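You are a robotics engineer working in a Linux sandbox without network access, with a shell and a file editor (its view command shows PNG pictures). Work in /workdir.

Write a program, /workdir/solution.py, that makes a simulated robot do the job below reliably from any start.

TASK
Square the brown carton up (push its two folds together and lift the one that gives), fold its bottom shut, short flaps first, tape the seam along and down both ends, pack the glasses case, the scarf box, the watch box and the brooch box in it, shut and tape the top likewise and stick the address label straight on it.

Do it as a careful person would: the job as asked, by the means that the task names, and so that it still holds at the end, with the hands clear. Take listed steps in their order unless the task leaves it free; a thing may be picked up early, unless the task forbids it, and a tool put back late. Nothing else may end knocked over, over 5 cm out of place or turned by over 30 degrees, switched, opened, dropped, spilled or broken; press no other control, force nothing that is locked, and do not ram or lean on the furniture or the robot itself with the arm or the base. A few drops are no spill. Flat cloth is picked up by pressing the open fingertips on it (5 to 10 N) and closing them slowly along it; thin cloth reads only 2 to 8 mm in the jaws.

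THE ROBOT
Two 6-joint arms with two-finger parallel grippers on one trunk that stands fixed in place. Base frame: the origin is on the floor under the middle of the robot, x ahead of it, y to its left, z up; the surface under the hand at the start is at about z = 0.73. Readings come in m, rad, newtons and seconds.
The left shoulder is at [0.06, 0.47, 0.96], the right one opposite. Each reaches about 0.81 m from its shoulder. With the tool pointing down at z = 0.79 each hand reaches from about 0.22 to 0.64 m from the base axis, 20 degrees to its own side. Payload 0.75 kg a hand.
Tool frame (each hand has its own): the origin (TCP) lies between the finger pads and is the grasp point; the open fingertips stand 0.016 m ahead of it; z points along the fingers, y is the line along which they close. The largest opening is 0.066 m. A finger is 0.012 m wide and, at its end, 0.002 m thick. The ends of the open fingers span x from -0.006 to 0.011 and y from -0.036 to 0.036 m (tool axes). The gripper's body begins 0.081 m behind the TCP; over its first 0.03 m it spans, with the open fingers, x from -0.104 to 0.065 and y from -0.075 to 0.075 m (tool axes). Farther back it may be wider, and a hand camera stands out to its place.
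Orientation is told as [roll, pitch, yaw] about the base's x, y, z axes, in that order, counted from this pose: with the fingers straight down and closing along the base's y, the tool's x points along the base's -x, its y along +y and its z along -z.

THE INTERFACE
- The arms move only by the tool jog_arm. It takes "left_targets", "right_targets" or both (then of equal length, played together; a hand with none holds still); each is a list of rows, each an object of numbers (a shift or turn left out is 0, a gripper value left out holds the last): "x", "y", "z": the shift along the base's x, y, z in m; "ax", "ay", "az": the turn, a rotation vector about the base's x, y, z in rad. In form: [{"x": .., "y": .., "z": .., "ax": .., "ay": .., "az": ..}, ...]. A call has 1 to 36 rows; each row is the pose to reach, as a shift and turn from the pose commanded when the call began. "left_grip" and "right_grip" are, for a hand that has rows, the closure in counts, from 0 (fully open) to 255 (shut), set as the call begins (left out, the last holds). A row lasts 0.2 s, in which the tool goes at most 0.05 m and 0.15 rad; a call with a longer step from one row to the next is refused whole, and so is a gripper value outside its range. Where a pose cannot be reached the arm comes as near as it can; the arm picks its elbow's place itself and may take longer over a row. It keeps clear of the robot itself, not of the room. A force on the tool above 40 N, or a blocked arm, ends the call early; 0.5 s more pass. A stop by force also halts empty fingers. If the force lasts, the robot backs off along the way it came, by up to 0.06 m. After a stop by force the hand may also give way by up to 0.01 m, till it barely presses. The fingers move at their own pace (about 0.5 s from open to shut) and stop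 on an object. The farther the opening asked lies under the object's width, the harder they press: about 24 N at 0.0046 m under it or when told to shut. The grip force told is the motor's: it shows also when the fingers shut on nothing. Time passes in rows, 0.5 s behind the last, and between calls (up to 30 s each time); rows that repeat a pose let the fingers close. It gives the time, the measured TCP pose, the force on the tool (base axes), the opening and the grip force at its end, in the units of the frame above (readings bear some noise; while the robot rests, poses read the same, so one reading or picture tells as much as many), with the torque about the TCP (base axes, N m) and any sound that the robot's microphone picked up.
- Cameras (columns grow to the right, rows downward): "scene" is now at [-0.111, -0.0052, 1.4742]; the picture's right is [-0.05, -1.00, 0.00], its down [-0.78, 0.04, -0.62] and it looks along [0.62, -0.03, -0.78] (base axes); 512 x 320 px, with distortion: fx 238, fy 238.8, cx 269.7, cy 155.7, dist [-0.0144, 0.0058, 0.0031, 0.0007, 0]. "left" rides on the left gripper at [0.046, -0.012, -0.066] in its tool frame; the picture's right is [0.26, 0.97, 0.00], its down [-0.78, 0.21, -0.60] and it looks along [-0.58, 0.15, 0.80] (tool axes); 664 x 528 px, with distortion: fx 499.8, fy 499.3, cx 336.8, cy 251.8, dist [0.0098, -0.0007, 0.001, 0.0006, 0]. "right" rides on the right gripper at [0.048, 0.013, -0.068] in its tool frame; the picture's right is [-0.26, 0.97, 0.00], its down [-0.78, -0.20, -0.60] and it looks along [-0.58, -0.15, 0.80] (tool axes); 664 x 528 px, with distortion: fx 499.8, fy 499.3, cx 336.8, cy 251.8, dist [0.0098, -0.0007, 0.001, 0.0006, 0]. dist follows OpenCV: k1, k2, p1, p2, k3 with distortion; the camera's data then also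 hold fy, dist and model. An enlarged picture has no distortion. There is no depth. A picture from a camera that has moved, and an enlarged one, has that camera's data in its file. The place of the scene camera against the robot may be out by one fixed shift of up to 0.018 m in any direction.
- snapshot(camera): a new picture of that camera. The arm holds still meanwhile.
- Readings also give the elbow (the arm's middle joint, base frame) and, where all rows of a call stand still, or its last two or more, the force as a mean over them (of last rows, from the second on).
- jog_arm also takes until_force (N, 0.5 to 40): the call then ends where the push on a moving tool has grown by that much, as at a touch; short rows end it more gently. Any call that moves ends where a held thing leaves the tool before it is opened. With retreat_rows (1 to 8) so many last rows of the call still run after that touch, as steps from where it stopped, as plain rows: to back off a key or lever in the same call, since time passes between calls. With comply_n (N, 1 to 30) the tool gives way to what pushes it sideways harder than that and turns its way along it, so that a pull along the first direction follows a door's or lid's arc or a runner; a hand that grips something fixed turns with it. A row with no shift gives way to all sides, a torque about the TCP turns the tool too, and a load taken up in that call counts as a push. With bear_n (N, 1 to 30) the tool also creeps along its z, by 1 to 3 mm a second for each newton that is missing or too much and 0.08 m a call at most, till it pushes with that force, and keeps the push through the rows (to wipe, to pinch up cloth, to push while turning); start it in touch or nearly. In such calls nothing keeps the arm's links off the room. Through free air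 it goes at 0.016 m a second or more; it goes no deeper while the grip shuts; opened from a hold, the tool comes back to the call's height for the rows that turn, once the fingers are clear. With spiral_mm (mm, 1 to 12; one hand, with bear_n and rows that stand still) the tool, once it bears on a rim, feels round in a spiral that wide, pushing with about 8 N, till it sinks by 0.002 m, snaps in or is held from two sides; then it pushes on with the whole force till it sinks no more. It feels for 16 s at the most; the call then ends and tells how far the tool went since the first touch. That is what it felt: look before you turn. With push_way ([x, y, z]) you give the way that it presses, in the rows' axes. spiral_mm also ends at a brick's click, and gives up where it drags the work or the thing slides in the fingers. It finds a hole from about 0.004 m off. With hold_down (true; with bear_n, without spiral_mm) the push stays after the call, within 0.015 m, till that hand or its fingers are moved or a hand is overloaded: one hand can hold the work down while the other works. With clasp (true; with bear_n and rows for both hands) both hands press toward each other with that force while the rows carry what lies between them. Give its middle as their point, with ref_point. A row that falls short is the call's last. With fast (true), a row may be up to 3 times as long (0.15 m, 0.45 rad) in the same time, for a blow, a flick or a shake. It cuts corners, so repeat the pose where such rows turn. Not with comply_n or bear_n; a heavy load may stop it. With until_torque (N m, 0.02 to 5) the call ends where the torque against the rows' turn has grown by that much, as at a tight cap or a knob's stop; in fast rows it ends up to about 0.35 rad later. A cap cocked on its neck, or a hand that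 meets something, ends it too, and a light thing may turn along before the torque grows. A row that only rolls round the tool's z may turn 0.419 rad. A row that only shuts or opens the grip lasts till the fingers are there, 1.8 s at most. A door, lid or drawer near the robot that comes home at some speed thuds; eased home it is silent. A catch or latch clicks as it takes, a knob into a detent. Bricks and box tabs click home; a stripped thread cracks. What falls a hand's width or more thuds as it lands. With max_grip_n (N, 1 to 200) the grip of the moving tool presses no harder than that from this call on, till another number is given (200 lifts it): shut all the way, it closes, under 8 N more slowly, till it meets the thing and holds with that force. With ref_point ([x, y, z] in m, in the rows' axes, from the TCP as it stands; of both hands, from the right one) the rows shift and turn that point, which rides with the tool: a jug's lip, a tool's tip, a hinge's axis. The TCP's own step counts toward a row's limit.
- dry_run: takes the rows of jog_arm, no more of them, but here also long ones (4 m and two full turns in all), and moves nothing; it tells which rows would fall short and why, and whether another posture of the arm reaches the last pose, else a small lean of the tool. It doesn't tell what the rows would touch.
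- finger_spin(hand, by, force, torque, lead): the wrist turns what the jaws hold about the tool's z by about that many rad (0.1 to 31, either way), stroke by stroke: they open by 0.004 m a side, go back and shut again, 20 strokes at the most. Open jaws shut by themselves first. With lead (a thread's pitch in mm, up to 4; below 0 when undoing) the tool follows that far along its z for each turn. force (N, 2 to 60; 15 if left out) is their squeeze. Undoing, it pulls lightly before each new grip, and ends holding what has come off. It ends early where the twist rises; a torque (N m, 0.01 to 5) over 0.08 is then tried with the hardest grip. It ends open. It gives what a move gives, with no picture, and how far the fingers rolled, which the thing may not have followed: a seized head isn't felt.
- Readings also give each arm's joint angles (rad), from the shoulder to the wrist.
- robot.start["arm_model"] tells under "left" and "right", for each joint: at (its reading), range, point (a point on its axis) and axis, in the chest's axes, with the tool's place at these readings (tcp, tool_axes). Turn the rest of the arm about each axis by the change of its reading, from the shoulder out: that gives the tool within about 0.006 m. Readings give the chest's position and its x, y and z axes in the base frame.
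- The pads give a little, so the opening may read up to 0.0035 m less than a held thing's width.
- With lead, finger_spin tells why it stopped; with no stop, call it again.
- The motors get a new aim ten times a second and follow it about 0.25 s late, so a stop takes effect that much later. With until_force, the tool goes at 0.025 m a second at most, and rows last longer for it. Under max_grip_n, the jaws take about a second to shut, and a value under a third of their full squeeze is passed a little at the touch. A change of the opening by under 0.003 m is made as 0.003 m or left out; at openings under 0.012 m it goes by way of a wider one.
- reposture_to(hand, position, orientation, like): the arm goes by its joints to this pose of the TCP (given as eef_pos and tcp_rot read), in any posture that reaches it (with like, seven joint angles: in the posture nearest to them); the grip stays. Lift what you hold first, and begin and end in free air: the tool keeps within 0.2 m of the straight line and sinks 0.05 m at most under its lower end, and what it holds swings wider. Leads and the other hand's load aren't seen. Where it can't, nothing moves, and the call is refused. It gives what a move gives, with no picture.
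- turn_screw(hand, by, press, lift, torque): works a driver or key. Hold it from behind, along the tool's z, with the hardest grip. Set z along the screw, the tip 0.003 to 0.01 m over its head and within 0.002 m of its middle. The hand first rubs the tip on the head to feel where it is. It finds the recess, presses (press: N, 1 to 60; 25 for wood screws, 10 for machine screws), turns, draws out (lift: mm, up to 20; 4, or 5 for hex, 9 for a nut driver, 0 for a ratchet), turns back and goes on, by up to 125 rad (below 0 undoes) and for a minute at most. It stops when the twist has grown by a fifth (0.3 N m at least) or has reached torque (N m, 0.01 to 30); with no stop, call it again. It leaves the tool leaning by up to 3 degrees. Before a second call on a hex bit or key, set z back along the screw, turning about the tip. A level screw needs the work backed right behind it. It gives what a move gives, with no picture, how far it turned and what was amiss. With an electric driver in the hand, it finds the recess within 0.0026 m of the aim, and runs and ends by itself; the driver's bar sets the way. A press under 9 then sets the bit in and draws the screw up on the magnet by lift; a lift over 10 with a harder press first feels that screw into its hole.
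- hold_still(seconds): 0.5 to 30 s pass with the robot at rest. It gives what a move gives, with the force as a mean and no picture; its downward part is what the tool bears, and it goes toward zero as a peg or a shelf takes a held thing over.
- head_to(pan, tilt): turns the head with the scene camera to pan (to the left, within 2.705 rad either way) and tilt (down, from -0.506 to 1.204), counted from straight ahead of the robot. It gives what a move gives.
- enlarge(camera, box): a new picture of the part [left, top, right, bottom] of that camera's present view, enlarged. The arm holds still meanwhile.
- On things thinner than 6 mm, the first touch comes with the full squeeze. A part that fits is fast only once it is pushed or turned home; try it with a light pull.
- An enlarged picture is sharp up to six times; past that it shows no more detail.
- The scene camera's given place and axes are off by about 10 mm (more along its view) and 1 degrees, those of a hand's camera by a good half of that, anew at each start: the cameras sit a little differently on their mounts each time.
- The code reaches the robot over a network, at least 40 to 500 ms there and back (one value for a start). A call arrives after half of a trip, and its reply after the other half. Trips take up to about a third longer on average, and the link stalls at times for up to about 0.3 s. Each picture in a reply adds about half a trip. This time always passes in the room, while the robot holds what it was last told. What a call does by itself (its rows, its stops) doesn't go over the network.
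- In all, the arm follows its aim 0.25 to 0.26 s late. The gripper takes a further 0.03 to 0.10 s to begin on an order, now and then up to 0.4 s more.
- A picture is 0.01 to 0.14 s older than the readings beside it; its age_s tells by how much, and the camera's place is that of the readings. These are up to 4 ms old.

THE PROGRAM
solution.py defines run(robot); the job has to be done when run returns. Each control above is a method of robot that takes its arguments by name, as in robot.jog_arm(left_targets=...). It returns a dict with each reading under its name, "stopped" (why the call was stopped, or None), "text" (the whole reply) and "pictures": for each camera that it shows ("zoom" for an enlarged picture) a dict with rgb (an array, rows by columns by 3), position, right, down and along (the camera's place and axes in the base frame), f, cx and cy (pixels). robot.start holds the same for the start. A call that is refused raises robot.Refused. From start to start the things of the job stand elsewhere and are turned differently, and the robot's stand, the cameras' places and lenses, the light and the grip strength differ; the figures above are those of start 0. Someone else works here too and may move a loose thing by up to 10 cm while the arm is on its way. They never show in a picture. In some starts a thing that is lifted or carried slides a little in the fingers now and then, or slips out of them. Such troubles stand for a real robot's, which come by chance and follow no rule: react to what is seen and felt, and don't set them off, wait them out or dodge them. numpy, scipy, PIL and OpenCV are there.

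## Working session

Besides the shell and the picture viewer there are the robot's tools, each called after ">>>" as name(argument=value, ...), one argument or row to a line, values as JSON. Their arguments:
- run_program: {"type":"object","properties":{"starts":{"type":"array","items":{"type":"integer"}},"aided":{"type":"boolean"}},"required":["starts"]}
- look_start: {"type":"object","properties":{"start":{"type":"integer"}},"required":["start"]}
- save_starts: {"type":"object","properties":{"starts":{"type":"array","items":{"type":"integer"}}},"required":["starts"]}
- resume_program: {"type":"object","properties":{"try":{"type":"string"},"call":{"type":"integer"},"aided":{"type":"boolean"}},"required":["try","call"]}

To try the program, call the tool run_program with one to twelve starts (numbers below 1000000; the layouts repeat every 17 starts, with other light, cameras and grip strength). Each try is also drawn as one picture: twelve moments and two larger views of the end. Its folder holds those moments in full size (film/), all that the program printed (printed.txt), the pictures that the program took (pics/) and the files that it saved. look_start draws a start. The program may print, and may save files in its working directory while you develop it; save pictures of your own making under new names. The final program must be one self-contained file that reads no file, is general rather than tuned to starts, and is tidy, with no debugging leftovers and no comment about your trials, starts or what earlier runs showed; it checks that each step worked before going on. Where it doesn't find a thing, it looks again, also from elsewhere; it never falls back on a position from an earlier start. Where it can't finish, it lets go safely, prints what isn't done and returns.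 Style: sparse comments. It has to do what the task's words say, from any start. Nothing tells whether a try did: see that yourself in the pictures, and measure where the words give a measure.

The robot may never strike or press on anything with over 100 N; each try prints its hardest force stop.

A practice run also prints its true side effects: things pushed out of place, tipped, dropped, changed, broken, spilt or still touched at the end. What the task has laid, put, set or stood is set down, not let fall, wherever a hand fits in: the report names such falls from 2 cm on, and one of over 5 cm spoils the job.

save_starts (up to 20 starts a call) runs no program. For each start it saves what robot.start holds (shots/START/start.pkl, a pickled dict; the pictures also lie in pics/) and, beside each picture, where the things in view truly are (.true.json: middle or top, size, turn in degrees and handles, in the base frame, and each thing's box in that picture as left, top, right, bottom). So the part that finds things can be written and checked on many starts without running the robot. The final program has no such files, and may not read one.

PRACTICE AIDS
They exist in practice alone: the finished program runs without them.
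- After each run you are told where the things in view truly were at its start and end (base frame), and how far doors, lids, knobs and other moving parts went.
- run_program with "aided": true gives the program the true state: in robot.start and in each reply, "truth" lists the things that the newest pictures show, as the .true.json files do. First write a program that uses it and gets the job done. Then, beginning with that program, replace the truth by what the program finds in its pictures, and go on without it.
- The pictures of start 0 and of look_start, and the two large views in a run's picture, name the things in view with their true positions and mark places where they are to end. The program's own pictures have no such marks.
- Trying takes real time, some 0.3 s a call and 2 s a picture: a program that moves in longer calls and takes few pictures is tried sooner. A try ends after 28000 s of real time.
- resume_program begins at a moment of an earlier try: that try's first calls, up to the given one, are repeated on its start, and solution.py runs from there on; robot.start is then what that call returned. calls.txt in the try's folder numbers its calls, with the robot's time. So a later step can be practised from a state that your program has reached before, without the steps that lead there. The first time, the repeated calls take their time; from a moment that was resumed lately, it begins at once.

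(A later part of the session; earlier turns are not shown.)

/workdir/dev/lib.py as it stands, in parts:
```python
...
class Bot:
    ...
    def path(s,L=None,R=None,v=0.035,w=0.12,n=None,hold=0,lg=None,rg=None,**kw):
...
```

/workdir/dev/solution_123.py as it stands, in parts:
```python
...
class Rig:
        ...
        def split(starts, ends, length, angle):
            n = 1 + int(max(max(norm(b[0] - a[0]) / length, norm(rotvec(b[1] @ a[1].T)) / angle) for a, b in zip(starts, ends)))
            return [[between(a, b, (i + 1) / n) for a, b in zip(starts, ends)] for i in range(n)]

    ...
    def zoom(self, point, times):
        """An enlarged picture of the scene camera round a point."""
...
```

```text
Packing on: there is no way to take the scarf box
Packing on: there is no way to take the scarf box
Packing on: there is no way to take the scarf box
Packing on: there is no way to take the scarf box
Trouble: the items cannot all be taken
Packing on: there is no way to take the scarf box
Packing on: there is no way to take the scarf box
Packing on: there is no way to take the scarf box
Packing on: there is no way to take the scarf box
Packing on: there is no way to take the scarf box
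Packing on: there is no way to take the scarf box
Packing on: there is no way to take the scarf box
Packing on: there is no way to take the scarf box
Packing on: there is no way to take the scarf box
Packing on: there is no way to take the scarf box
Packing on: there is no way to take the scarf box
Packing on: there is no way to take the scarf box
Packing on: there is no way to take the scarf box
Packing on: there is no way to take the scarf box
Packing on: there is no way to take the scarf box
Packing on: there is no way to take the scarf box
Packing on: there is no way to take the scarf box
Packing on: there is no way to take the scarf box
Packing on: there is no way to take the scarf box
Packing on: there is no way to take the scarf box
Trouble: the items cannot all be taken
Not done: pack the four things; turn it for taping; fold the top's short flaps; shut and tape the top; stick the label on

start 69: the program ran to its end; ended at 1615 s after 813 calls; force stops 0; side effects: none; picture: runs/123_start69/film.png
truly, at the start (base frame, m): brown carton middle [0.437, -0.145, 0.732], turned -90.0 degrees; glasses case middle [0.403, 0.105, 0.748], turned -89.0 degrees; brown carton inside top [0.392, -0.145, 0.818], turned -90.0 degrees; scarf box middle [0.487, 0.105, 0.745], turned -92.0 degrees; watch box middle [0.303, 0.233, 0.75], turned -132.0 degrees; brooch box middle [0.282, 0.145, 0.744], turned -100.0 degrees; address label middle [0.6, 0.115, 0.805], turned -90.0 degrees; brown carton front bottom flap middle [0.343, -0.145, 0.732], turned to 0.0 degrees (shut 90.0, open 0.0); brown carton left bottom flap middle [0.347, -0.11, 0.739], turned to 0.0 degrees (shut 90.0, open 0.0); brown carton left wall middle [0.437, -0.11, 0.739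], turned to 2.0 degrees (shut 90.0, open 0.0); brown carton back bottom flap middle [0.343, -0.315, 0.742], turned to 0.0 degrees (shut 90.0, open 0.0); brown carton back wall middle [0.437, -0.315, 0.742], turned to 178.0 degrees (shut 90.0, open 0.0); brown carton left top flap middle [0.527, -0.11, 0.739], turned to 0.0 degrees (shut 90.0, open 0.0); brown carton front top flap middle [0.531, -0.145, 0.732], turned to 0.0 degrees (shut 90.0, open 0.0); brown carton back top flap middle [0.531, -0.315, 0.742], turned to 0.0 degrees (shut 90.0, open 0.0); phone bridge middle [0.517, 0.295, 0.747], turned -90.0 degrees
truly, at the end (base frame, m): brown carton middle [0.418, -0.246, 0.782], turned 162.0 degrees; brown carton inside top [0.445, -0.164, 0.738], turned 162.0 degrees; scarf box middle [0.392, -0.19, 0.752], turned -15.0 degrees; address label middle [0.455, -0.121, 0.835], turned -107.0 degrees; battery pack middle [0.342, 0.49, 0.753], turned -86.0 degrees; purple turntable middle [0.332, 0.655, 0.739], turned -90.0 degrees; red tape gun middle [0.456, -0.557, 0.759], turned 13.0 degrees; side rail middle [0.517, 0.512, 0.747], turned -90.0 degrees; side rail middle [0.517, 0.462, 0.747], turned -90.0 degrees; light bar middle [0.517, 0.411, 0.752], turned 0.0 degrees; bar rest middle [0.517, 0.4, 0.736], turned -90.0 degrees; light bar middle [0.517, 0.359, 0.752], turned 0.0 degrees; orange t-shirt middle [0.54, -0.809, 0.76], its own corners (two of the hem, then the upper outer ends) [[0.553, -0.843, 0.737], [0.557, -0.816, 0.731], [0.625, -0.751, 0.731], [0.439, -0.837, 0.731]], the middle of its top edge [0.522, -0.765, 0.732], 21% lying open; phone bridge middle [0.517, 0.295, 0.747], turned -90.0 degrees
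truly, parts that move: brown carton front bottom flap turns from 90 (shut) to 0 (open) degrees: 0 at the start, -3.1 to 90.3 on the way, 90 at the end; brown carton left bottom flap turns from 90 (shut) to 0 (open) degrees: 0 at the start, 0 to 147.8 on the way, 89.7 at the end; brown carton left wall turns from 90 (shut) to 0 (open) degrees: 2 at the start, 2 to 135 on the way, 88.3 at the end; brown carton back bottom flap turns from 90 (shut) to 0 (open) degrees: 0 at the start, -4.7 to 90.3 on the way, 90 at the end; brown carton back wall turns from 90 (shut) to 0 (open) degrees: 178 at the start, 45 to 178 on the way, 91.7 at the end; brown carton left top flap turns from 90 (shut) to 0 (open) degrees: 0 at the start, 0 to 126.2 on the way, 90 at the end; brown carton front top flap turns from 90 (shut) to 0 (open) degrees: 0 at the start, -84.9 to 90.3 on the way, 90 at the end; brown carton back top flap turns from 90 (shut) to 0 (open) degrees: 0 at the start, -80.3 to 90.3 on the way, 90.2 at the end
The carton is packed, taped and labelled.

start 70: the program ran to its end; ended at 1575 s after 796 calls; force stops 0; side effects: none; picture: runs/123_start70/film.png
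truly, at the start (base frame, m): brown carton middle [0.438, -0.085, 0.732], turned -83.0 degrees; glasses case middle [0.473, 0.186, 0.748], turned -87.0 degrees; brown carton inside top [0.393, -0.09, 0.818], turned -83.0 degrees; scarf box middle [0.594, 0.141, 0.745], turned 84.0 degrees; watch box middle [0.358, 0.124, 0.75], turned -149.0 degrees; brooch box middle [0.435, 0.317, 0.744], turned -166.0 degrees; address label middle [0.686, 0.183, 0.805], turned -101.0 degrees; brown carton left bottom flap middle [0.344, -0.061, 0.739], turned to 0.0 degrees (shut 90.0, open 0.0); brown carton front bottom flap middle [0.344, -0.096, 0.732], turned to 0.0 degrees (shut 90.0, open 0.0); brown carton left wall middle [0.433, -0.05, 0.739], turned to 2.0 degrees (shut 90.0, open 0.0); brown carton back bottom flap middle [0.364, -0.265, 0.742], turned to 0.0 degrees (shut 90.0, open 0.0); brown carton back wall middle [0.458, -0.254, 0.742], turned to 178.0 degrees (shut 90.0, open 0.0); brown carton left top flap middle [0.523, -0.04, 0.739], turned to 0.0 degrees (shut 90.0, open 0.0); brown carton front top flap middle [0.531, -0.074, 0.732], turned to 0.0 degrees (shut 90.0, open 0.0); phone bridge middle [0.567, 0.345, 0.747], turned -90.0 degrees; brown carton back top flap middle [0.551, -0.243, 0.742], turned to 0.0 degrees (shut 90.0, open 0.0)
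truly, at the end (base frame, m): brown carton middle [0.383, -0.232, 0.782], turned 156.0 degrees; brown carton inside top [0.418, -0.152, 0.738], turned 156.0 degrees; scarf box middle [0.367, -0.174, 0.752], turned 157.0 degrees; address label middle [0.444, -0.113, 0.835], turned -113.0 degrees; battery pack middle [0.392, 0.54, 0.753], turned -86.0 degrees; purple turntable middle [0.382, 0.705, 0.739], turned -90.0 degrees; side rail middle [0.567, 0.512, 0.747], turned -90.0 degrees; light bar middle [0.567, 0.461, 0.752], turned 0.0 degrees; side rail middle [0.567, 0.562, 0.747], turned -90.0 degrees; light bar middle [0.567, 0.409, 0.752], turned 0.0 degrees; bar rest middle [0.567, 0.45, 0.736], turned -90.0 degrees; phone bridge middle [0.567, 0.345, 0.747], turned -90.0 degrees; orange t-shirt middle [0.59, -0.759, 0.76], its own corners (two of the hem, then the upper outer ends) [[0.603, -0.793, 0.737], [0.607, -0.766, 0.731], [0.675, -0.701, 0.731], [0.489, -0.787, 0.731]], the middle of its top edge [0.572, -0.715, 0.732], 21% lying open; red tape gun middle [0.526, -0.437, 0.759], turned 25.0 degrees
truly, parts that move: brown carton left bottom flap turns from 90 (shut) to 0 (open) degrees: 0 at the start, 0 to 147.9 on the way, 89.7 at the end; brown carton front bottom flap turns from 90 (shut) to 0 (open) degrees: 0 at the start, -0.8 to 90.4 on the way, 90 at the end; brown carton left wall turns from 90 (shut) to 0 (open) degrees: 2 at the start, 2 to 135 on the way, 90 at the end; brown carton back bottom flap turns from 90 (shut) to 0 (open) degrees: 0 at the start, -0.6 to 90.4 on the way, 90 at the end; brown carton back wall turns from 90 (shut) to 0 (open) degrees: 178 at the start, 45 to 178 on the way, 90 at the end; brown carton left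 top flap turns from 90 (shut) to 0 (open) degrees: 0 at the start, -1.4 to 126.2 on the way, 90 at the end; brown carton front top flap turns from 90 (shut) to 0 (open) degrees: 0 at the start, -84.9 to 90.3 on the way, 90.1 at the end; brown carton back top flap turns from 90 (shut) to 0 (open) degrees: 0 at the start, -79.7 to 90.3 on the way, 90.3 at the end
The carton is packed, taped and labelled.

start 71: the program ran to its end; ended at 1431 s after 668 calls; force stops 0; side effects: none; picture: runs/123_start71/film.png
truly, at the start (base frame, m): brown carton middle [0.487, -0.145, 0.732], turned -90.0 degrees; glasses case middle [0.453, 0.105, 0.748], turned -89.0 degrees; brown carton inside top [0.442, -0.145, 0.818], turned -90.0 degrees; scarf box middle [0.537, 0.105, 0.745], turned -92.0 degrees; watch box middle [0.367, 0.055, 0.75], turned -88.0 degrees; brooch box middle [0.39, 0.233, 0.744], turned 113.0 degrees; address label middle [0.65, 0.115, 0.805], turned -90.0 degrees; brown carton left bottom flap middle [0.397, -0.11, 0.739], turned to 0.0 degrees (shut 90.0, open 0.0); brown carton front bottom flap middle [0.393, -0.145, 0.732], turned to 0.0 degrees (shut 90.0, open 0.0); brown carton left wall middle [0.487, -0.11, 0.739], turned to 2.0 degrees (shut 90.0, open 0.0); brown carton back bottom flap middle [0.393, -0.315, 0.742], turned to 0.0 degrees (shut 90.0, open 0.0); brown carton back wall middle [0.487, -0.315, 0.742], turned to 178.0 degrees (shut 90.0, open 0.0); brown carton left top flap middle [0.577, -0.11, 0.739], turned to 0.0 degrees (shut 90.0, open 0.0); brown carton front top flap middle [0.581, -0.145, 0.732], turned to 0.0 degrees (shut 90.0, open 0.0); phone bridge middle [0.567, 0.295, 0.747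], turned -90.0 degrees; brown carton back top flap middle [0.581, -0.315, 0.742], turned to 0.0 degrees (shut 90.0, open 0.0)
truly, at the end (base frame, m): brown carton middle [0.391, -0.242, 0.782], turned 155.0 degrees; brown carton inside top [0.427, -0.163, 0.738], turned 155.0 degrees; scarf box middle [0.376, -0.179, 0.752], turned -24.0 degrees; watch box middle [0.484, -0.225, 0.757], turned -24.0 degrees; address label middle [0.448, -0.124, 0.835], turned -114.0 degrees; battery pack middle [0.392, 0.49, 0.753], turned -86.0 degrees; purple turntable middle [0.382, 0.655, 0.739], turned -90.0 degrees; red tape gun middle [0.508, -0.562, 0.759], turned 9.0 degrees; side rail middle [0.567, 0.512, 0.747], turned -90.0 degrees; side rail middle [0.567, 0.462, 0.747], turned -90.0 degrees; light bar middle [0.567, 0.411, 0.752], turned 0.0 degrees; bar rest middle [0.567, 0.4, 0.736], turned -90.0 degrees; light bar middle [0.567, 0.359, 0.752], turned 0.0 degrees; orange t-shirt middle [0.59, -0.809, 0.76], its own corners (two of the hem, then the upper outer ends) [[0.604, -0.843, 0.737], [0.607, -0.816, 0.731], [0.675, -0.751, 0.731], [0.489, -0.837, 0.731]], the middle of its top edge [0.572, -0.765, 0.732], 21% lying open; phone bridge middle [0.567, 0.295, 0.747], turned -90.0 degrees
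truly, parts that move: brown carton left bottom flap turns from 90 (shut) to 0 (open) degrees: 0 at the start, 0 to 147.4 on the way, 89.7 at the end; brown carton front bottom flap turns from 90 (shut) to 0 (open) degrees: 0 at the start, -3 to 90.3 on the way, 90 at the end; brown carton left wall turns from 90 (shut) to 0 (open) degrees: 2 at the start, 2 to 135 on the way, 90.3 at the end; brown carton back bottom flap turns from 90 (shut) to 0 (open) degrees: 0 at the start, -4.5 to 90.3 on the way, 90 at the end; brown carton back wall turns from 90 (shut) to 0 (open) degrees: 178 at the start, 45 to 178 on the way, 89.7 at the end; brown carton left top flap turns from 90 (shut) to 0 (open) degrees: 0 at the start, -1.4 to 126.2 on the way, 90 at the end; brown carton front top flap turns from 90 (shut) to 0 (open) degrees: 0 at the start, -84.8 to 90.3 on the way, 90 at the end; brown carton back top flap turns from 90 (shut) to 0 (open) degrees: 0 at the start, -80.2 to 90.3 on the way, 90.2 at the end
The carton is packed, taped and labelled.
```

```bash
cd /workdir; ls runs/123_start60/film | tr '\n' ' '; python - <<'E'
import cv2,glob,numpy as np,os
ims=[]
for k in range(60,72):
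    z=sorted(glob.glob(f'runs/123_start{k}/pics/*zoom.png'),key=lambda f:int(os.path.basename(f).split('_')[0]))
    im=cv2.resize(cv2.imread(z[-2]),(400,250)); cv2.putText(im,str(k),(4,20),0,.7,(0,255,0),2); ims.append(im)
cv2.imwrite('v/a.png',np.vstack([np.hstack(ims[i:i+4]) for i in (0,4,8)]))
E
grep -v "no way to take" runs/123_start68/printed.txt | cut -c1-200
```

```text
00_0s.png 01_36s.png 02_90s.png 03_121s.png 04_189s.png 05_268s.png 06_379s.png 07_531s.png 08_731s.png 09_857s.png 10_1005s.png 11_1150s.png Squaring again: stopped in row 2 (left hand): the force on the tool passed its limit at 50 N (the readings are from after the stop); the commanded pose is now the measured one
Squaring again: stopped in row 2 (left hand): the force on the tool passed its limit at 40 N (the readings are from after the stop); the commanded pose is now the measured one
Squaring again: stopped in row 2 (left hand): the force on the tool passed its limit at 57 N (the readings are from after the stop); the commanded pose is now the measured one
Squaring again: stopped in row 2 (left hand): the force on the tool passed its limit at 55 N (the readings are from after the stop); the commanded pose is now the measured one
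Squaring again: stopped in row 2 (left hand): the force on the tool passed its limit at 59 N (the readings are from after the stop); the commanded pose is now the measured one
Trouble: the carton is not seen as it should be
Squaring again: the carton is not seen as it should be
Trouble: the carton is not seen as it should be
Trouble: the items cannot all be taken
Trouble: the items cannot all be taken
Trouble: the items cannot all be taken
Not done: pack the four things; turn it for taping; fold the top's short flaps; shut and tape the top; stick the label on
```

View /workdir/v/a.png

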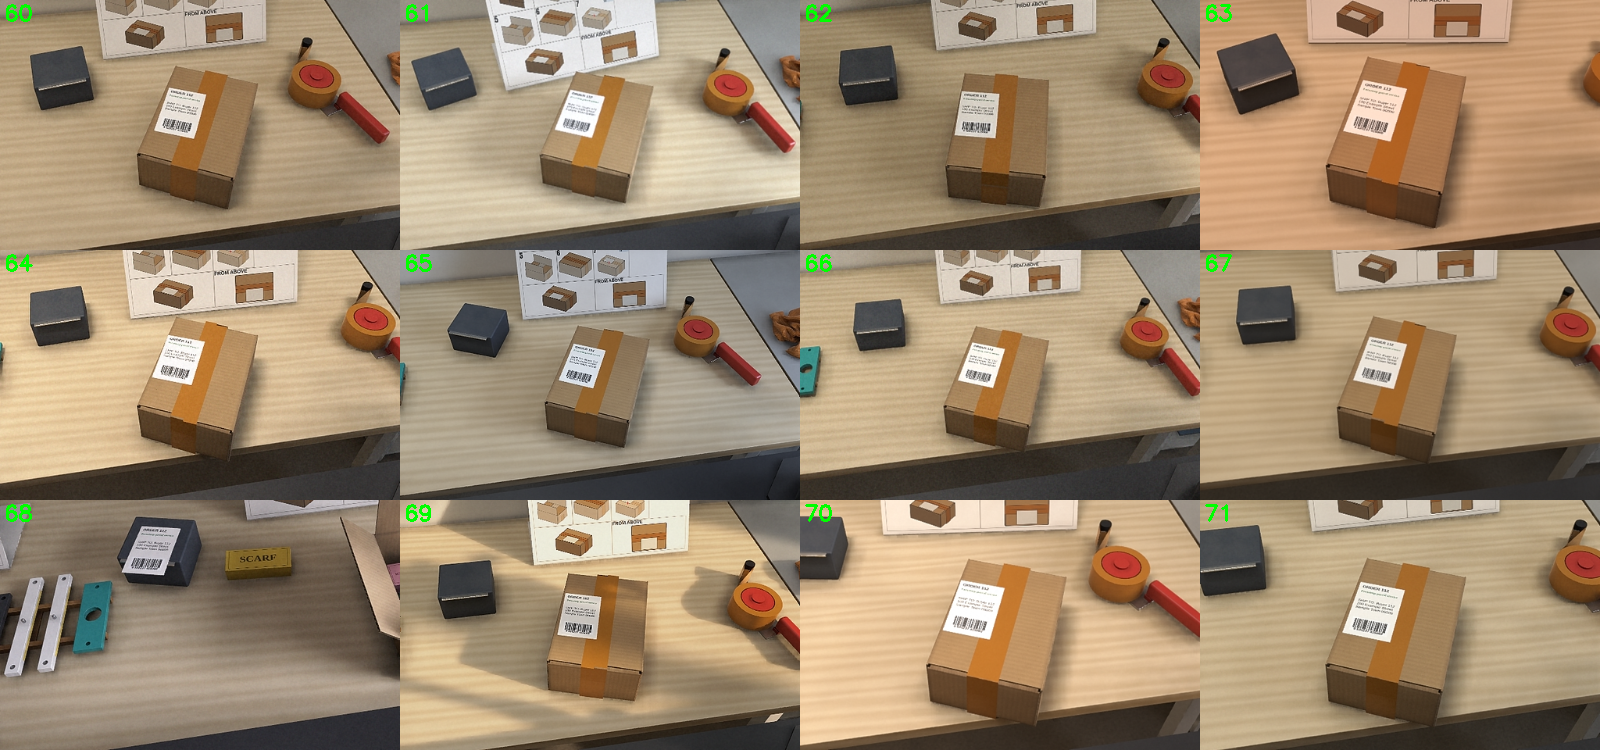

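```bash
cd /workdir; ls -d */123_start68* 2>/dev/null; ls; cmp solution.py dev/solution_123.py && echo same
```

```text
runs/123_start68
build.py
data
dev
pics
runs
shots
solution.py
src
src_091
src_115
src_123
start0
state
v
same
```

```bash
cd /workdir; d=$(ls -d */123_start68* | head -1); ls $d; wc -l $d/calls.txt $d/printed.txt; head -c 2500 $d/printed.txt; echo; ls $d/pics | wc -l
```

```text
calls.txt
film
film.png
pics
printed.txt
solution.py
 1139 runs/123_start68/calls.txt
   65 runs/123_start68/printed.txt
 1204 total
Squaring again: stopped in row 2 (left hand): the force on the tool passed its limit at 50 N (the readings are from after the stop); the commanded pose is now the measured one
Squaring again: stopped in row 2 (left hand): the force on the tool passed its limit at 40 N (the readings are from after the stop); the commanded pose is now the measured one
Squaring again: stopped in row 2 (left hand): the force on the tool passed its limit at 57 N (the readings are from after the stop); the commanded pose is now the measured one
Squaring again: stopped in row 2 (left hand): the force on the tool passed its limit at 55 N (the readings are from after the stop); the commanded pose is now the measured one
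Squaring again: stopped in row 2 (left hand): the force on the tool passed its limit at 59 N (the readings are from after the stop); the commanded pose is now the measured one
Trouble: the carton is not seen as it should be
Squaring again: the carton is not seen as it should be
Trouble: the carton is not seen as it should be
Packing on: there is no way to take the scarf box
Packing on: there is no way to take the scarf box
Packing on: there is no way to take the scarf box
Packing on: there is no way to take the scarf box
Packing on: there is no way to take the scarf box
Packing on: there is no way to take the scarf box
Packing on: there is no way to take the scarf box
Packing on: there is no way to take the scarf box
Packing on: there is no way to take the scarf box
Packing on: there is no way to take the scarf box
Packing on: there is no way to take the scarf box
Packing on: there is no way to take the scarf box
Packing on: there is no way to take the scarf box
Trouble: the items cannot all be taken
Packing on: there is no way to take the scarf box
Packing on: there is no way to take the scarf box
Packing on: there is no way to take the scarf box
Packing on: there is no way to take the scarf box
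Packing on: there is no way to take the scarf box
Packing on: there is no way to take the scarf box
Packing on: there is no way to take the scarf box
Packing on: there is no way to take the scarf box
Packing on: there is no way to take the scarf box
Packing on: there is no way to take the scarf box
Packing on: there is no way to take the scarf box
Packing on: there is no way to take the scarf box
Packing on: there is no way to take the scarf box
Packing on: there is no way to take the scarf box
Packing on: there is no way to take the scarf box
Packing on: there is no way to
486
```

```bash
cd /workdir; cat src/50_carton.py
```

```text
# Handling the carton

HOLD = -0.05
MOST_LAG = 0.072  # an arm much farther behind its command counts as blocked
HIGH_RIM, LOW_RIM = TABLE + FLAP + WALL + 0.001, TABLE + WALL + 0.002


def free_place(rig, x, y, yaw, rim, flaps=(0, 0, 0, 0), play=0.04):
    """The carton as near this place as the things round it allow."""
    edge = vec([(a, b, 0) for a in np.linspace(-1, 1, 9) for b in np.linspace(-1, 1, 7)]) * (LONG / 2 + BOARD, SHORT / 2 + BOARD, 0)
    foot, others = edge @ rz(rad(yaw)).T + vec(x, y, TABLE), rig.others("table", *CARTON)
    moves = [vec(a, b, 0) for a, b in itertools.product(np.linspace(-play, play, 9), repeat=2)]
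    move = max(moves, key=lambda m: min(gap_to_blocks(foot + m, 0, others), 0.014) - 0.15 * norm(m)
               + min(foot[:, 0].min() + m[0] - rig.edge + 0.03, 0))
    return Box(vec(x, y, 0) + move, rad(yaw), rim, flaps)


def roomiest(hand, ways, enough=0.3):
    """Of several ways for a hand, the one that keeps its joints farthest from their ends."""
    def worth(way):
        q = vec([inverse(hand, *pose) for pose in way])
        jump = abs(np.diff(q, axis=0)).max() if len(q) > 1 else 0
        return min(min(slack(hand, pose) for pose in way), enough) - (jump > 2) - 0.02 * abs(q[:, 5]).max() * (enough > 0.2)
    return max(ways, key=worth)


def pusher(sleeve, angle, push=0.0, press=0.0, clear=0.0, above=0.0):
    """The right hand with its fingers' sides on the fold that rises.

    As the walls stand up it leans over them and bears down with one finger's edge, so that the carton does not slide."""
    left, a = sleeve.left, rad(angle)
    corner = sleeve.middle - left * (LONG / 2 + clear) + SHORT * (Z * np.sin(a) - left * np.cos(a)) + Z * (2 * BOARD + above)
    roll, slope = rad(np.interp(angle, (45, 85), (0, 45))), rad(np.interp(angle, (20, 45, 95, 135), (6, 25, 72, 64)))
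    taper = np.arctan(0.2 * np.cos(roll) + 0.46 * np.sin(roll))
    normal = left * np.cos(slope) - Z * np.sin(slope)
    R = turn(normal * rad(np.interp(angle, (70, 135), (0, -30)))) @ facing(slanted(-left, np.degrees(slope - taper)), left) @ rz(-roll)
    back = np.interp(angle, (0, 60, 90), (0.01, 0.015, 0.028))
    point = vec(0.0075 + 0.2 * back, (0.016 + 0.46 * back) * min(roll * 4, 1), 0.016 - back)
    return pressing("right", (corner - R @ point, R), unit(sleeve.middle + left * LONG / 2 - corner) * push + normal * press, corner)


def stopper(sleeve, push=0.0, press=0.0, clear=0.0, above=0.0, tilt=21):
    """The left hand with its tips on the table and their corners against the fold that stays down, as high as its crease."""
    point = sleeve.middle + sleeve.left * (LONG / 2 + clear) + Z * (BOARD + above)
    R = facing(slanted(-sleeve.left, tilt), -sleeve.left)
    return pressing("left", (point - R @ vec(0.009, 0, 0.0155), R), -sleeve.left * push - Z * press, point)


def room_to_square(rig, sleeve):
    """The least gap between the other things and the hands or the carton, if it is squared here."""
    others = rig.others("table", *CARTON)
    upright = clasping(sleeve.middle + Z * 0.11 - sleeve.axis * 0.02, sleeve.left, LONG / 2 + 0.03, -sleeve.axis, np.eye(3), 0 * Z)
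    reach = [slack("left", stopper(sleeve, clear=-0.01)), *[slack(h, upright[h]) for h in HANDS],
             *[slack("right", pusher(sleeve, *at)) for at in ((2,), (135,), (82, 0, 0, 0, 0.07))]]
    return min((min(reach) - 0.06) * 0.1, clearance("left", stopper(sleeve, clear=0.008), others, hand_points(0.012)),
               clearance("right", pusher(sleeve, 2, clear=0.008), others, hand_points(0.03)),
               *[gap_to_blocks(Sleeve(sleeve.middle, sleeve.yaw, rad(a)).skin(), 0, others) for a in (2, 20, 45, 90, 135)],
               (sleeve.middle[0] - rig.edge - 0.085) * 0.2)


def better_place(rig, sleeve):
    """Where the flat carton can be dragged straight, with more room to square it; None if it has enough."""
    room, others = room_to_square(rig, sleeve), rig.others("table", "platform", *CARTON)
    if room > 0.001:
        return None
    least = min(gap_to_blocks(sleeve.skin(), 0, others), 0.002) - 0.002
    best, score = None, room + 0.002
    for move in itertools.product(np.arange(-0.14, 0.15, 0.01), np.arange(-0.1, 0.11, 0.01), [0]):
        cost = 0.04 * norm(move)
        if 0.012 - cost > score and gap_to_blocks(np.vstack([sleeve.skin() + vec(move) * t for t in (0.25, 0.5, 0.75, 1)]), 0, others) > least:
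            place = Sleeve(sleeve.middle + move, sleeve.yaw, FLAT)
            worth = min(room_to_square(rig, place), 0.012) - cost
            if worth > score:
                best, score = place, worth
    return best


def drag(rig, sleeve, target):
    """Moves the flat carton with the right hand's fingertips pressed on its middle."""
    def hand(middle, up=0.0, press=0.0):
        point = middle - sleeve.left * 0.09 + Z * (0.008 + up)
        return pressing("right", tip_at(point, facing(-Z, -sleeve.axis)), -Z * press, point)

    def miss():
        return (hand(target.middle)[0] - rig.pose("right")[0]) * (1, 1, 0)

    rig.go("right", hand(sleeve.middle, 0.05 + sleeve.rise[2]), grip=FULL)
    if apart(find_sleeve(rig, sleeve.centre, [sleeve.angle], HANDS), sleeve) > 0.01:
        return
    rig.go("right", hand(sleeve.middle, 0.012 + sleeve.rise[2]))
    rig.line("right", hand(sleeve.middle), hand(sleeve.middle, 0, 6), hand(target.middle, 0, 6), speed=0.007, rest=1)
    beyond = 0 * Z
    for _ in range(3):
        if norm(miss()) > 0.003 and norm(beyond) < 0.04:
            beyond = beyond + miss() * min(1, 0.02 / norm(miss()))
            rig.line("right", hand(target.middle + beyond, 0, 6), speed=0.007, rest=1)
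    reached = target.middle - miss()
    rig.line("right", hand(reached, 0, 6), hand(reached), hand(reached, 0.06), speed=0.012)


def raise_walls(rig, sleeve, tilt):
    """Pushes the two folds together and lifts the right one until the walls stand. Tells whether they did."""
    def hands(s, above):
        return {"left": stopper(s, 0, 0, 0.006, above, tilt), "right": pusher(s, np.degrees(s.angle), 0, 0, 0.006, above)}

    def pushing(a, push):
        return {"left": stopper(s, 0.8 * push, 3, tilt=tilt), "right": pusher(s, max(a, angle), push if angle < 10 else min(push, 6))}

    def squeeze(*steps, **options):
        rig.lead([pushing(*step) for step in steps], **options)
        return norm(rig.tip("left") - rig.tip("right"))

    rig.travel(hands(sleeve, 0.07), grips={"left": 0.012, "right": 0.03})
    s = find_sleeve(rig, sleeve.centre, [sleeve.angle], HANDS)
    if apart(s, sleeve) > 0.008:
        return False
    angle = np.degrees(s.angle)
    most = 15 * min(1, MOST_LAG / max(norm(pushing(5, 15)[h][0] - pushing(5, 0)[h][0]) for h in HANDS))
    rig.travel(hands(s, 0.02))
    rig.lead([hands(s, 0.006)], speed=0.015)
    rig.settle(*HANDS, within=0.001)
    rig.lead([{"left": stopper(s, 0, 1, 0.004, tilt=tilt), "right": pusher(s, angle, clear=0.004)}], speed=0.005, rest=1)
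    squeeze((2, 3), (5, 5), speed=0.006, rest=1)
    span = squeeze((5, most), speed=0.003, rest=7)
    rig.note("squeezed")
    shrunk = span - squeeze((10, most), (18, 10), (28, 7), speed=0.006, rest=1)
    rig.note(f"raised {shrunk * 1000:.0f}")
    if shrunk < 0.005 and angle < 10:
        squeeze((5, 6), (2, 2), speed=0.01)
        rig.lead([hands(s, 0.003), hands(s, 0.06)], speed=0.01)
        return False
    rig.lead([{"left": stopper(s, back, max(0, 3 - 200 * up), clear, up, lean), "right": pusher(s, max(a, angle), push, press)}
              for a, push, press, back, clear, up, lean in
              ((45, 5, 0, 3, 0, 0, tilt), (60, 2, 2, 2, 0, 0, tilt), (73, 0, 4, 1.5, 0, 0.012, 27), (84, 0, 4, 1, 0, 0.035, 35),
               (95, 0, 4, 0.5, 0.008, 0.05, 40))], speed=0.01, rest=2)
    rig.note("stood")
    rig.line("left", stopper(s, 0, 0, 0.04, 0.07, 40), stopper(s, 0, 0, 0.1, 0.15, 34), stopper(s, 0, 0, 0.2, 0.2))
    return True


def overbend(rig, sleeve, seconds):
    """Bends the walls past square for a while, so that they spring back to square."""
    rig.note("alone")
    rig.line("right", *[pusher(sleeve, a, 0, 4) for a in (100, 110, 120, 128)], pusher(sleeve, 135, 0, 6), speed=0.012, rest=2)
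    rig.note("overbent")
    rig.robot.hold_still(seconds=seconds)
    rig.line("right", *[pusher(sleeve, a, above=0.016 * min(1, (135 - a) / 25)) for a in (125, 110, 95, 85)],
             pusher(sleeve, 82, clear=0.04, above=0.07), speed=0.02)


def square_up(rig):
    seconds, drags = 10, 0
    for tilt in (21, 21, 21, 25, 18, 21, 25, 18, 21, 25, 18, 21):
        sleeve = rig.things["carton"]
        if sleeve.angle > rad(85 if seconds < 30 else 80):
            return
        target = sleeve.angle < rad(35) and drags < 5 and better_place(rig, Sleeve(sleeve.middle, sleeve.yaw, FLAT))
        angles = FLAT, rad(15), rad(45), SQUARE
        try:
            if target:
                drags += 1
                drag(rig, sleeve, target)
            elif raise_walls(rig, sleeve, tilt):
                overbend(rig, rig.things["carton"], seconds)
                seconds, angles = min(2 * seconds, 30), angles[::-1]
        except Failed as trouble:
            print("Squaring again:", trouble)
            rig.withdraw(*HANDS)
        find_sleeve(rig, rig.things["carton"].centre, angles, HANDS)
    raise Failed("the carton does not open")


def clasping(centre, n, half, side, roll, offset, push=0.0):
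    """Both hands' tips on two opposite walls: the shut left hand is the pivot, the open right one does the turning."""
    R = facing(n, roll @ side)
    axes = {"left": facing(slanted(heading(rad(-75)) - 1.5 * n, 81), -Z - 0.35 * X), "right": turn(R[:, 1] * -rad(10) * R[2, 0]) @ R}
    out = {}
    for hand, R in axes.items():
        point, inward = centre + SIDE[hand] * n * half + roll @ offset, -SIDE[hand] * n
        corner = R @ vec(0.0045, 0, 0) + inward * 0.005 * abs(inward @ R[:, 0])
        out[hand] = pressing(hand, tip_at(point - corner, R), inward * push, point)
    return out


def clasp(rig, thing, find, grasp, half, target, target_axis, angle, lift):
    """Takes the carton between the hands, turns it about the line between them and sets it down.

    Grasp gives the carton's centre, the way to the left hand, the right hand's x and how far the tips are off the centre."""
    def hands(thing, centre, n, gap, roll=0.0, push=0.0):
        _, axis, side, offset = grasp(thing)
        swung = rz(bearing(n) - bearing(axis))
        return clasping(centre, n, half + gap, swung @ side, turn(n * roll), swung @ offset, push)

    def hover(thing):
        middle, axis = grasp(thing)[:2]
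        rig.travel(hands(thing, middle + Z * 0.04, axis, 0.03), grips={"left": 0, "right": 0.06})

    thing, push, top = approach(thing, hover, find), 6, vec(target[0], target[1], lift)
    middle, axis = grasp(thing)[:2]
    rig.lead([hands(thing, middle, axis, 0.012)], speed=0.02)
    rig.settle(*HANDS)
    rig.lead([hands(thing, middle, axis, 0, 0, push)], speed=0.008, rest=1)
    rig.note("clasped")
    steps = [hands(thing, middle + Z * 0.03, axis, 0, 0, push)]
    for t in np.linspace(0, 1, 1 + int(abs(angle) / rad(10)))[1:]:
        s = min(1, 0.3 + 0.7 * abs(angle) * t / rad(30))
        steps.append(hands(thing, middle + (top - middle) * s, unit(axis + (target_axis - axis) * min(1, 2 * t)), 0, angle * t, push))
    rig.lead(steps, speed=0.02, swing=0.1, rest=1)
    rig.note("turned")
    rig.lead([hands(thing, target, target_axis, 0, angle, push)], speed=0.012, rest=1)
    rig.note("down")
    rig.lead([hands(thing, target, target_axis, 0.012, angle)], speed=0.01)
    rig.lead([hands(thing, target + Z * 0.04, target_axis, 0.05, angle)])


def lying_grasp(sleeve):
    return sleeve.centre, sleeve.left, -sleeve.axis, Z * 0.018 - sleeve.axis * 0.022


def stand_on_top(rig, sleeve, place):
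    """Stands the squared carton on its top flaps, with its long side from left to right."""
    clasp(rig, sleeve, lambda s: find_sleeve(rig, s.centre, [SQUARE], HANDS), lying_grasp, LONG / 2 + BOARD,
          vec(place[0], place[1], TABLE + FLAP + WALL / 2), Y, np.pi / 2, 0.91)
    return find_box(rig, Box(place, np.pi / 2, TABLE + FLAP + WALL + 0.001), free=HANDS)


def turn_over(rig, box, place):
    clasp(rig, box, lambda b: find_box(rig, b, free=HANDS), lambda b: (b.at(0, 0, -WALL / 2), b.across, Z, -Z * 0.022), SHORT / 2 + BOARD,
          place.at(0, 0, 0.003 - WALL / 2), place.across, -np.pi, 0.925)
    return find_box(rig, place, free=HANDS)


def flap_way(hand, hinge, inward, arc, fingers, opening=FULL, side=1):
    """Poses that lead the leading fingertip round a hinge: (angle from upright, radius, force).

    The finger is on the flap's outside for side 1 and on its inside for side -1."""
    ways = []
    for sign in (1, -1):
        R = facing(fingers, sign * np.cross(Z, inward))
        finger = R @ vec(0.003, (opening / 2 + 0.001) * np.sign(R[:, 1] @ inward), 0.016)
        way = []
        for angle, radius, force in arc:
            out, onward = Z * np.cos(rad(angle)) + inward * np.sin(rad(angle)), inward * np.cos(rad(angle)) - Z * np.sin(rad(angle))
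            point = hinge + out * radius - onward * BOARD * (side > 0)
            way.append(pressing(hand, (point - finger, R), onward * force * side, point))
        ways.append(way)
    return roomiest(hand, ways)


def splay_long_flaps(rig):
    """Bends both long flaps outward, so that the hand fits between them. Their edges need not slide on the fingers."""
    def ways(box):
        out = {}
        for hand, tilt in (("left", 35), ("right", 25)):
            tips = [FLAP * heading(-rad(a)) - 0.018 * heading(-rad(max(a, tilt + 5))) for a in (-12, 0, 15, 30, 45, 60, 72, 82)]
            arc = [(np.degrees(bearing(t)), norm(t), 1.5 * (i > 1)) for i, t in enumerate(tips)]
            out[hand] = flap_way(hand, box.at(0, SIDE[hand] * SHORT / 2), -SIDE[hand] * box.across, arc,
                                 slanted(-SIDE[hand] * box.across, tilt) + box.along * 0.3 * (hand == "left"), 0.045, -1)
        return out

    def hover(box):
        rig.travel({h: (w[0][0] - w[0][1][:, 2] * 0.05, w[0][1]) for h, w in ways(box).items()}, grips=dict.fromkeys(HANDS, 0.045))

    for _ in range(3):
        box = approach(rig.things["carton"].near_yaw(0), hover, lambda b: find_box(rig, b, (1, 3), HANDS))
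        rig.settle(*HANDS)
        rig.follow(ways(box), speed=0.012, rest=2)
        rig.note("splayed")
        rig.robot.hold_still(seconds=8)
        rig.follow({h: [w[-2], w[-3], (w[-3][0] + Z * 0.07, w[-3][1])] for h, w in ways(box).items()}, speed=0.015)
        keep(rig, box.bent(0, -45))
        rig.park(*HANDS)
        box = find_box(rig, box.bent(0, -35), (1, 3), HANDS)
        if box.flaps[1::2].max() < -25:
            return
    raise Failed("the long flaps do not stay apart")


def fold_short_flaps(rig, packed):
    """Both short flaps at once, so that the carton stays put, and well past flat, so that they stay down.

    The open sleeve tends to shear under the push, which jams the flaps. Pushing a little off the middle holds it square."""
    depth, opening = (124, 0) if packed else (138, FULL)
    arc = [(-18, 0.11, 0) if packed else (-35, 0.075, 0), (-15, 0.055, 0)]
    arc += [(a, 0.045, 3) for a in range(0, depth - 4, 15)] + [(depth, 0.045, 5)]

    def ways(box):
        box = box.near_yaw(rad(130))
        fingers = {h: slanted(-SIDE[h] * box.along, 40) for h in HANDS}
        if packed:
            fingers = {"left": slanted(box.across - 0.5 * box.along, 38), "right": slanted(box.along, 8)}
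        return {h: flap_way(h, box.at(SIDE[h] * LONG / 2, 0.03 if packed else SIDE[h] * aside, -0.004), -SIDE[h] * box.along,
                            arc, fingers[h], opening) for h in HANDS}

    def hover(box):
        rig.travel({h: w[0] for h, w in ways(box).items()}, grips=dict.fromkeys(HANDS, opening))

    for aside in (0.008, 0.018, 0, 0.028):
        box = approach(rig.things["carton"], hover, lambda b: find_box(rig, b, free=HANDS))
        way = ways(box)
        rig.follow({h: w[1:2] for h, w in way.items()})
        rig.settle(*HANDS)
        rig.follow({h: w[2:9] for h, w in way.items()}, speed=0.01, rest=1)
        jammed = max(rig.pose(h)[0][2] - rig.aim[h][0][2] for h in HANDS) > 0.013
        fine(rig, f"level {jammed}")  #dev
        if not jammed:
            rig.follow({h: w[9:] for h, w in way.items()}, speed=0.01, rest=2)
            rig.note("bent")
            rig.robot.hold_still(seconds=10)
        rig.follow({h: [(rig.aim[h][0] + Z * 0.05, w[0][1]), (w[0][0] + Z * 0.03, w[0][1])] for h, w in way.items()}, speed=0.02)
        box = find_box(rig, box.folded({0: 30 if jammed else 75, 2: 30 if jammed else 75}), (0, 2), HANDS)
        rig.note(f"shorts {box.flaps.round()}")
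        if box.flaps[::2].min() > 40 and not jammed:
            keep(rig, box.folded(dict.fromkeys((0, 2), 78 if packed else 88)))
            return
    raise Failed("the short flaps do not stay down")


def slide(rig, box, target, flap):
    """Pinches an upright flap, given by the way from the middle to it, and slides the carton to the target."""
    def way(box):
        stages = [Box(box.middle + (target.middle - box.middle) * t, box.yaw + wrap(target.yaw - box.yaw) * t, box.rim)
                  for t in np.linspace(0, 1, 10)]
        return roomiest("right", [[(b.at(flap[0] * (LONG + BOARD) / 2, flap[1] * (SHORT + BOARD) / 2, FLAP - 0.022),
                                    facing(-Z, sign * (b.across if flap[0] else b.along))) for b in stages] for sign in (1, -1)])

    def hover(box):
        p, R = way(box)[0]
        rig.go("right", (p + Z * 0.06, R), grip=0.05)

    for _ in range(3):
        box = approach(box, hover, lambda b: find_box(rig, b, free=["right"]))
        rig.line("right", way(box)[0], speed=0.02)
        rig.settle("right")
        rig.grip("right", 0, max_grip_n=200)
        rig.line("right", *[(p + Z * 0.003, R) for p, R in way(box)], speed=0.012, swing=0.08)
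        rig.settle("right")
        rig.note("swung")
        rig.grip("right", 0.04)
        rig.shift("right", Z * 0.06)
        box = find_box(rig, Box(target.middle, target.yaw, box.rim, box.flaps), free=["right"])
        if apart(box, target) < 0.016:
            return box
    raise Failed("the carton does not follow the hand")


def on_seam(box, along, across=0.0, up=0.0, force=0 * Z):
    """The open left hand with its fingertips astride the seam."""
    way = unit(box.along - box.across)
    point = box.at(along, across, BOARD + 0.004 + up)
    return pressing("left", tip_at(point, facing(slanted(way, 42), -way)), force, point)


class Closing:
    """Folds both long flaps flat and leaves the left hand holding them down."""

    def __init__(self, rig):
        self.rig, self.box, self.force = rig, rig.things["carton"].near_yaw(0), 2.0

    def hand(self, hand, inward, up, push=0.0, press=0.0):
        """A hand with its leading fingertips so far inward of its flap's hinge and above it."""
        box = self.box
        if hand == "left":
            return on_seam(box, 0.035, SHORT / 2 + 0.031 - inward, up - BOARD, -box.across * push - Z * press)
        point = box.at(0.025, inward - SHORT / 2 - 0.008, up + 0.003)
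        return pressing(hand, tip_at(point, facing(slanted(box.across, 35), box.across)), box.across * push - Z * press, point)

    def on_flap(self, hand, angle):
        radius = np.interp(angle, (44, 60), (0.07, 0.069 if hand == "left" else 0.062))
        sin, cos = np.sin(rad(angle)), np.cos(rad(angle))
        press = max(self.force * sin, np.interp(angle, (45, 60, 75, 90), (0, 2, 4, 8.5)))
        return self.hand(hand, radius * sin - BOARD * cos, radius * cos + BOARD * sin, self.force * cos, press)

    def wedge(self, back, up, push=0.0):
        """The right hand across the short flaps, with its tips inside the left wall."""
        point = self.box.at(0, SHORT / 2 - 0.004 - back, up)
        return pressing("right", tip_at(point, facing(slanted(self.box.across, 56), -self.box.across)), self.box.across * push, point)

    def hover(self, box, poses):
        self.box = box
        self.rig.travel(poses(), grips=dict.fromkeys(HANDS, FULL))

    def approach(self, poses):
        approach(self.box, lambda box: self.hover(box, poses), lambda box: find_box(self.rig, box, free=HANDS))

    def bend(self, first, poses):
        """Bends flaps half way in, and pushes as hard as their creases turn out to need."""
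        for angles in (range(first, 1, 15), [15], [30], [44], [44]):
            ways = {h: [poses(a)[h] for a in angles] for h in poses(0)}
            self.rig.follow(ways, speed=0.012, rest=1)
            push = self.rig.effort({h: -SIDE[h] * self.box.across for h in ways})
            self.force = np.clip(push / np.cos(rad(angles[-1])) + 0.3, 1.5, 7)
            print(f"   crease {angles[-1]} {self.force:.1f}", end="")  #dev

    def lies_flat(self, *hands):
        tips = [(self.rig.tip(h) - self.box.at(0, 0)) @ rz(self.box.yaw) for h in hands]
        print("   tips", (vec(tips)[:, 1:] * 1000).round())  #dev
        if max(tip[2] for tip in tips) > 0.02 or max(abs(tip[1]) - 0.02 * (h == "left") for h, tip in zip(hands, tips)) > 0.058:
            raise Failed("a long flap does not go down")

    def both(self):
        self.approach(lambda: {h: self.hand(h, -0.035, 0.06) for h in HANDS})
        self.rig.settle(*HANDS)
        self.bend(-15, lambda a: {h: self.on_flap(h, a) for h in HANDS})
        self.rig.lead([{h: self.on_flap(h, a) for h in HANDS} for a in (60, 75, 90)], speed=0.01, rest=3)

    def left_first(self):
        """In the packed carton the short flaps stay half up, so the right hand holds them down for the left flap."""
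        rig = self.rig
        self.approach(lambda: {"left": self.hand("left", -0.085, 0.055), "right": self.wedge(0.05, 0.11)})
        rig.line("right", self.wedge(0.012, 0.04), speed=0.02)
        rig.settle(*HANDS)
        rig.line("right", self.wedge(0.008, 0), self.wedge(0.002, -0.018), speed=0.01, rest=1)
        rig.note("wedged")
        self.bend(-45, lambda a: {"left": self.on_flap("left", a), "right": self.wedge(0.002, -0.018, self.force * np.cos(rad(a)) * (a > -45))})
        rig.grip("right", 0.02, rest=6)
        rig.note("left half")
        rig.lead([{"left": self.on_flap("left", a), "right": self.wedge(back, up)} for a, back, up in
                  ((52, 0.015, -0.01), (60, 0.04, 0.005), (68, 0.075, 0.028), (76, 0.11, 0.06), (85, 0.14, 0.09), (90, 0.17, 0.12))], speed=0.012)
        rig.note("left flat")
        self.lies_flat("left")
        self.box = find_box(rig, self.box.folded({0: 90, 1: 90, 2: 90}), [3])

    def right_last(self):
        rig = self.rig
        rig.go("right", self.hand("right", -0.085, 0.055), grip=FULL)
        rig.line("left", self.hand("left", 0.065, BOARD, 0, 8), speed=0.01)
        self.bend(-45, lambda a: {"right": self.on_flap("right", a)})
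        rig.line("right", *[self.on_flap("right", a) for a in (60, 75, 90)], speed=0.012, rest=3)

    def hold(self):
        """The left hand goes astride the seam and takes the right flap over."""
        rig = self.rig
        rig.note("folded")
        box = self.box = find_box(rig, self.box.bent(90, 90))
        self.lies_flat(*HANDS)
        rig.line("left", self.hand("left", 0.07, BOARD + 0.004, 0, 3), on_seam(box, HOLD + 0.015, 0.02, 0.005, -box.across - Z * 2),
                 on_seam(box, HOLD, 0, 0.004, -box.across - Z * 2), speed=0.01, rest=1)
        rig.settle("left", within=0.006)
        rig.line("left", on_seam(box, HOLD, force=-Z * 9), speed=0.01, rest=1)
        rig.line("right", self.hand("right", 0.06, 0.04), self.hand("right", -0.03, 0.08))
        rig.note("held")
        box = find_box(rig, box)
        view = rig.zoom(box.at(0, 0), 3.2)
        gap = view.sample(plane(box.at(0, -0.04), box.along * 0.005, -box.across * 0.005, 7, 7), evidence(rig, view, ["carton"], []))
        print("   gap", gap.mean().round(2))  #dev
        if gap.mean() < 0.25:
            raise Failed("the right long flap does not stay down")


def fold_long_flaps(rig, packed):
    closing = Closing(rig)
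    if packed and closing.box.flaps[1] < 40:
        closing.left_first()
        closing.right_last()
    else:
        closing.both()
    closing.hold()
```

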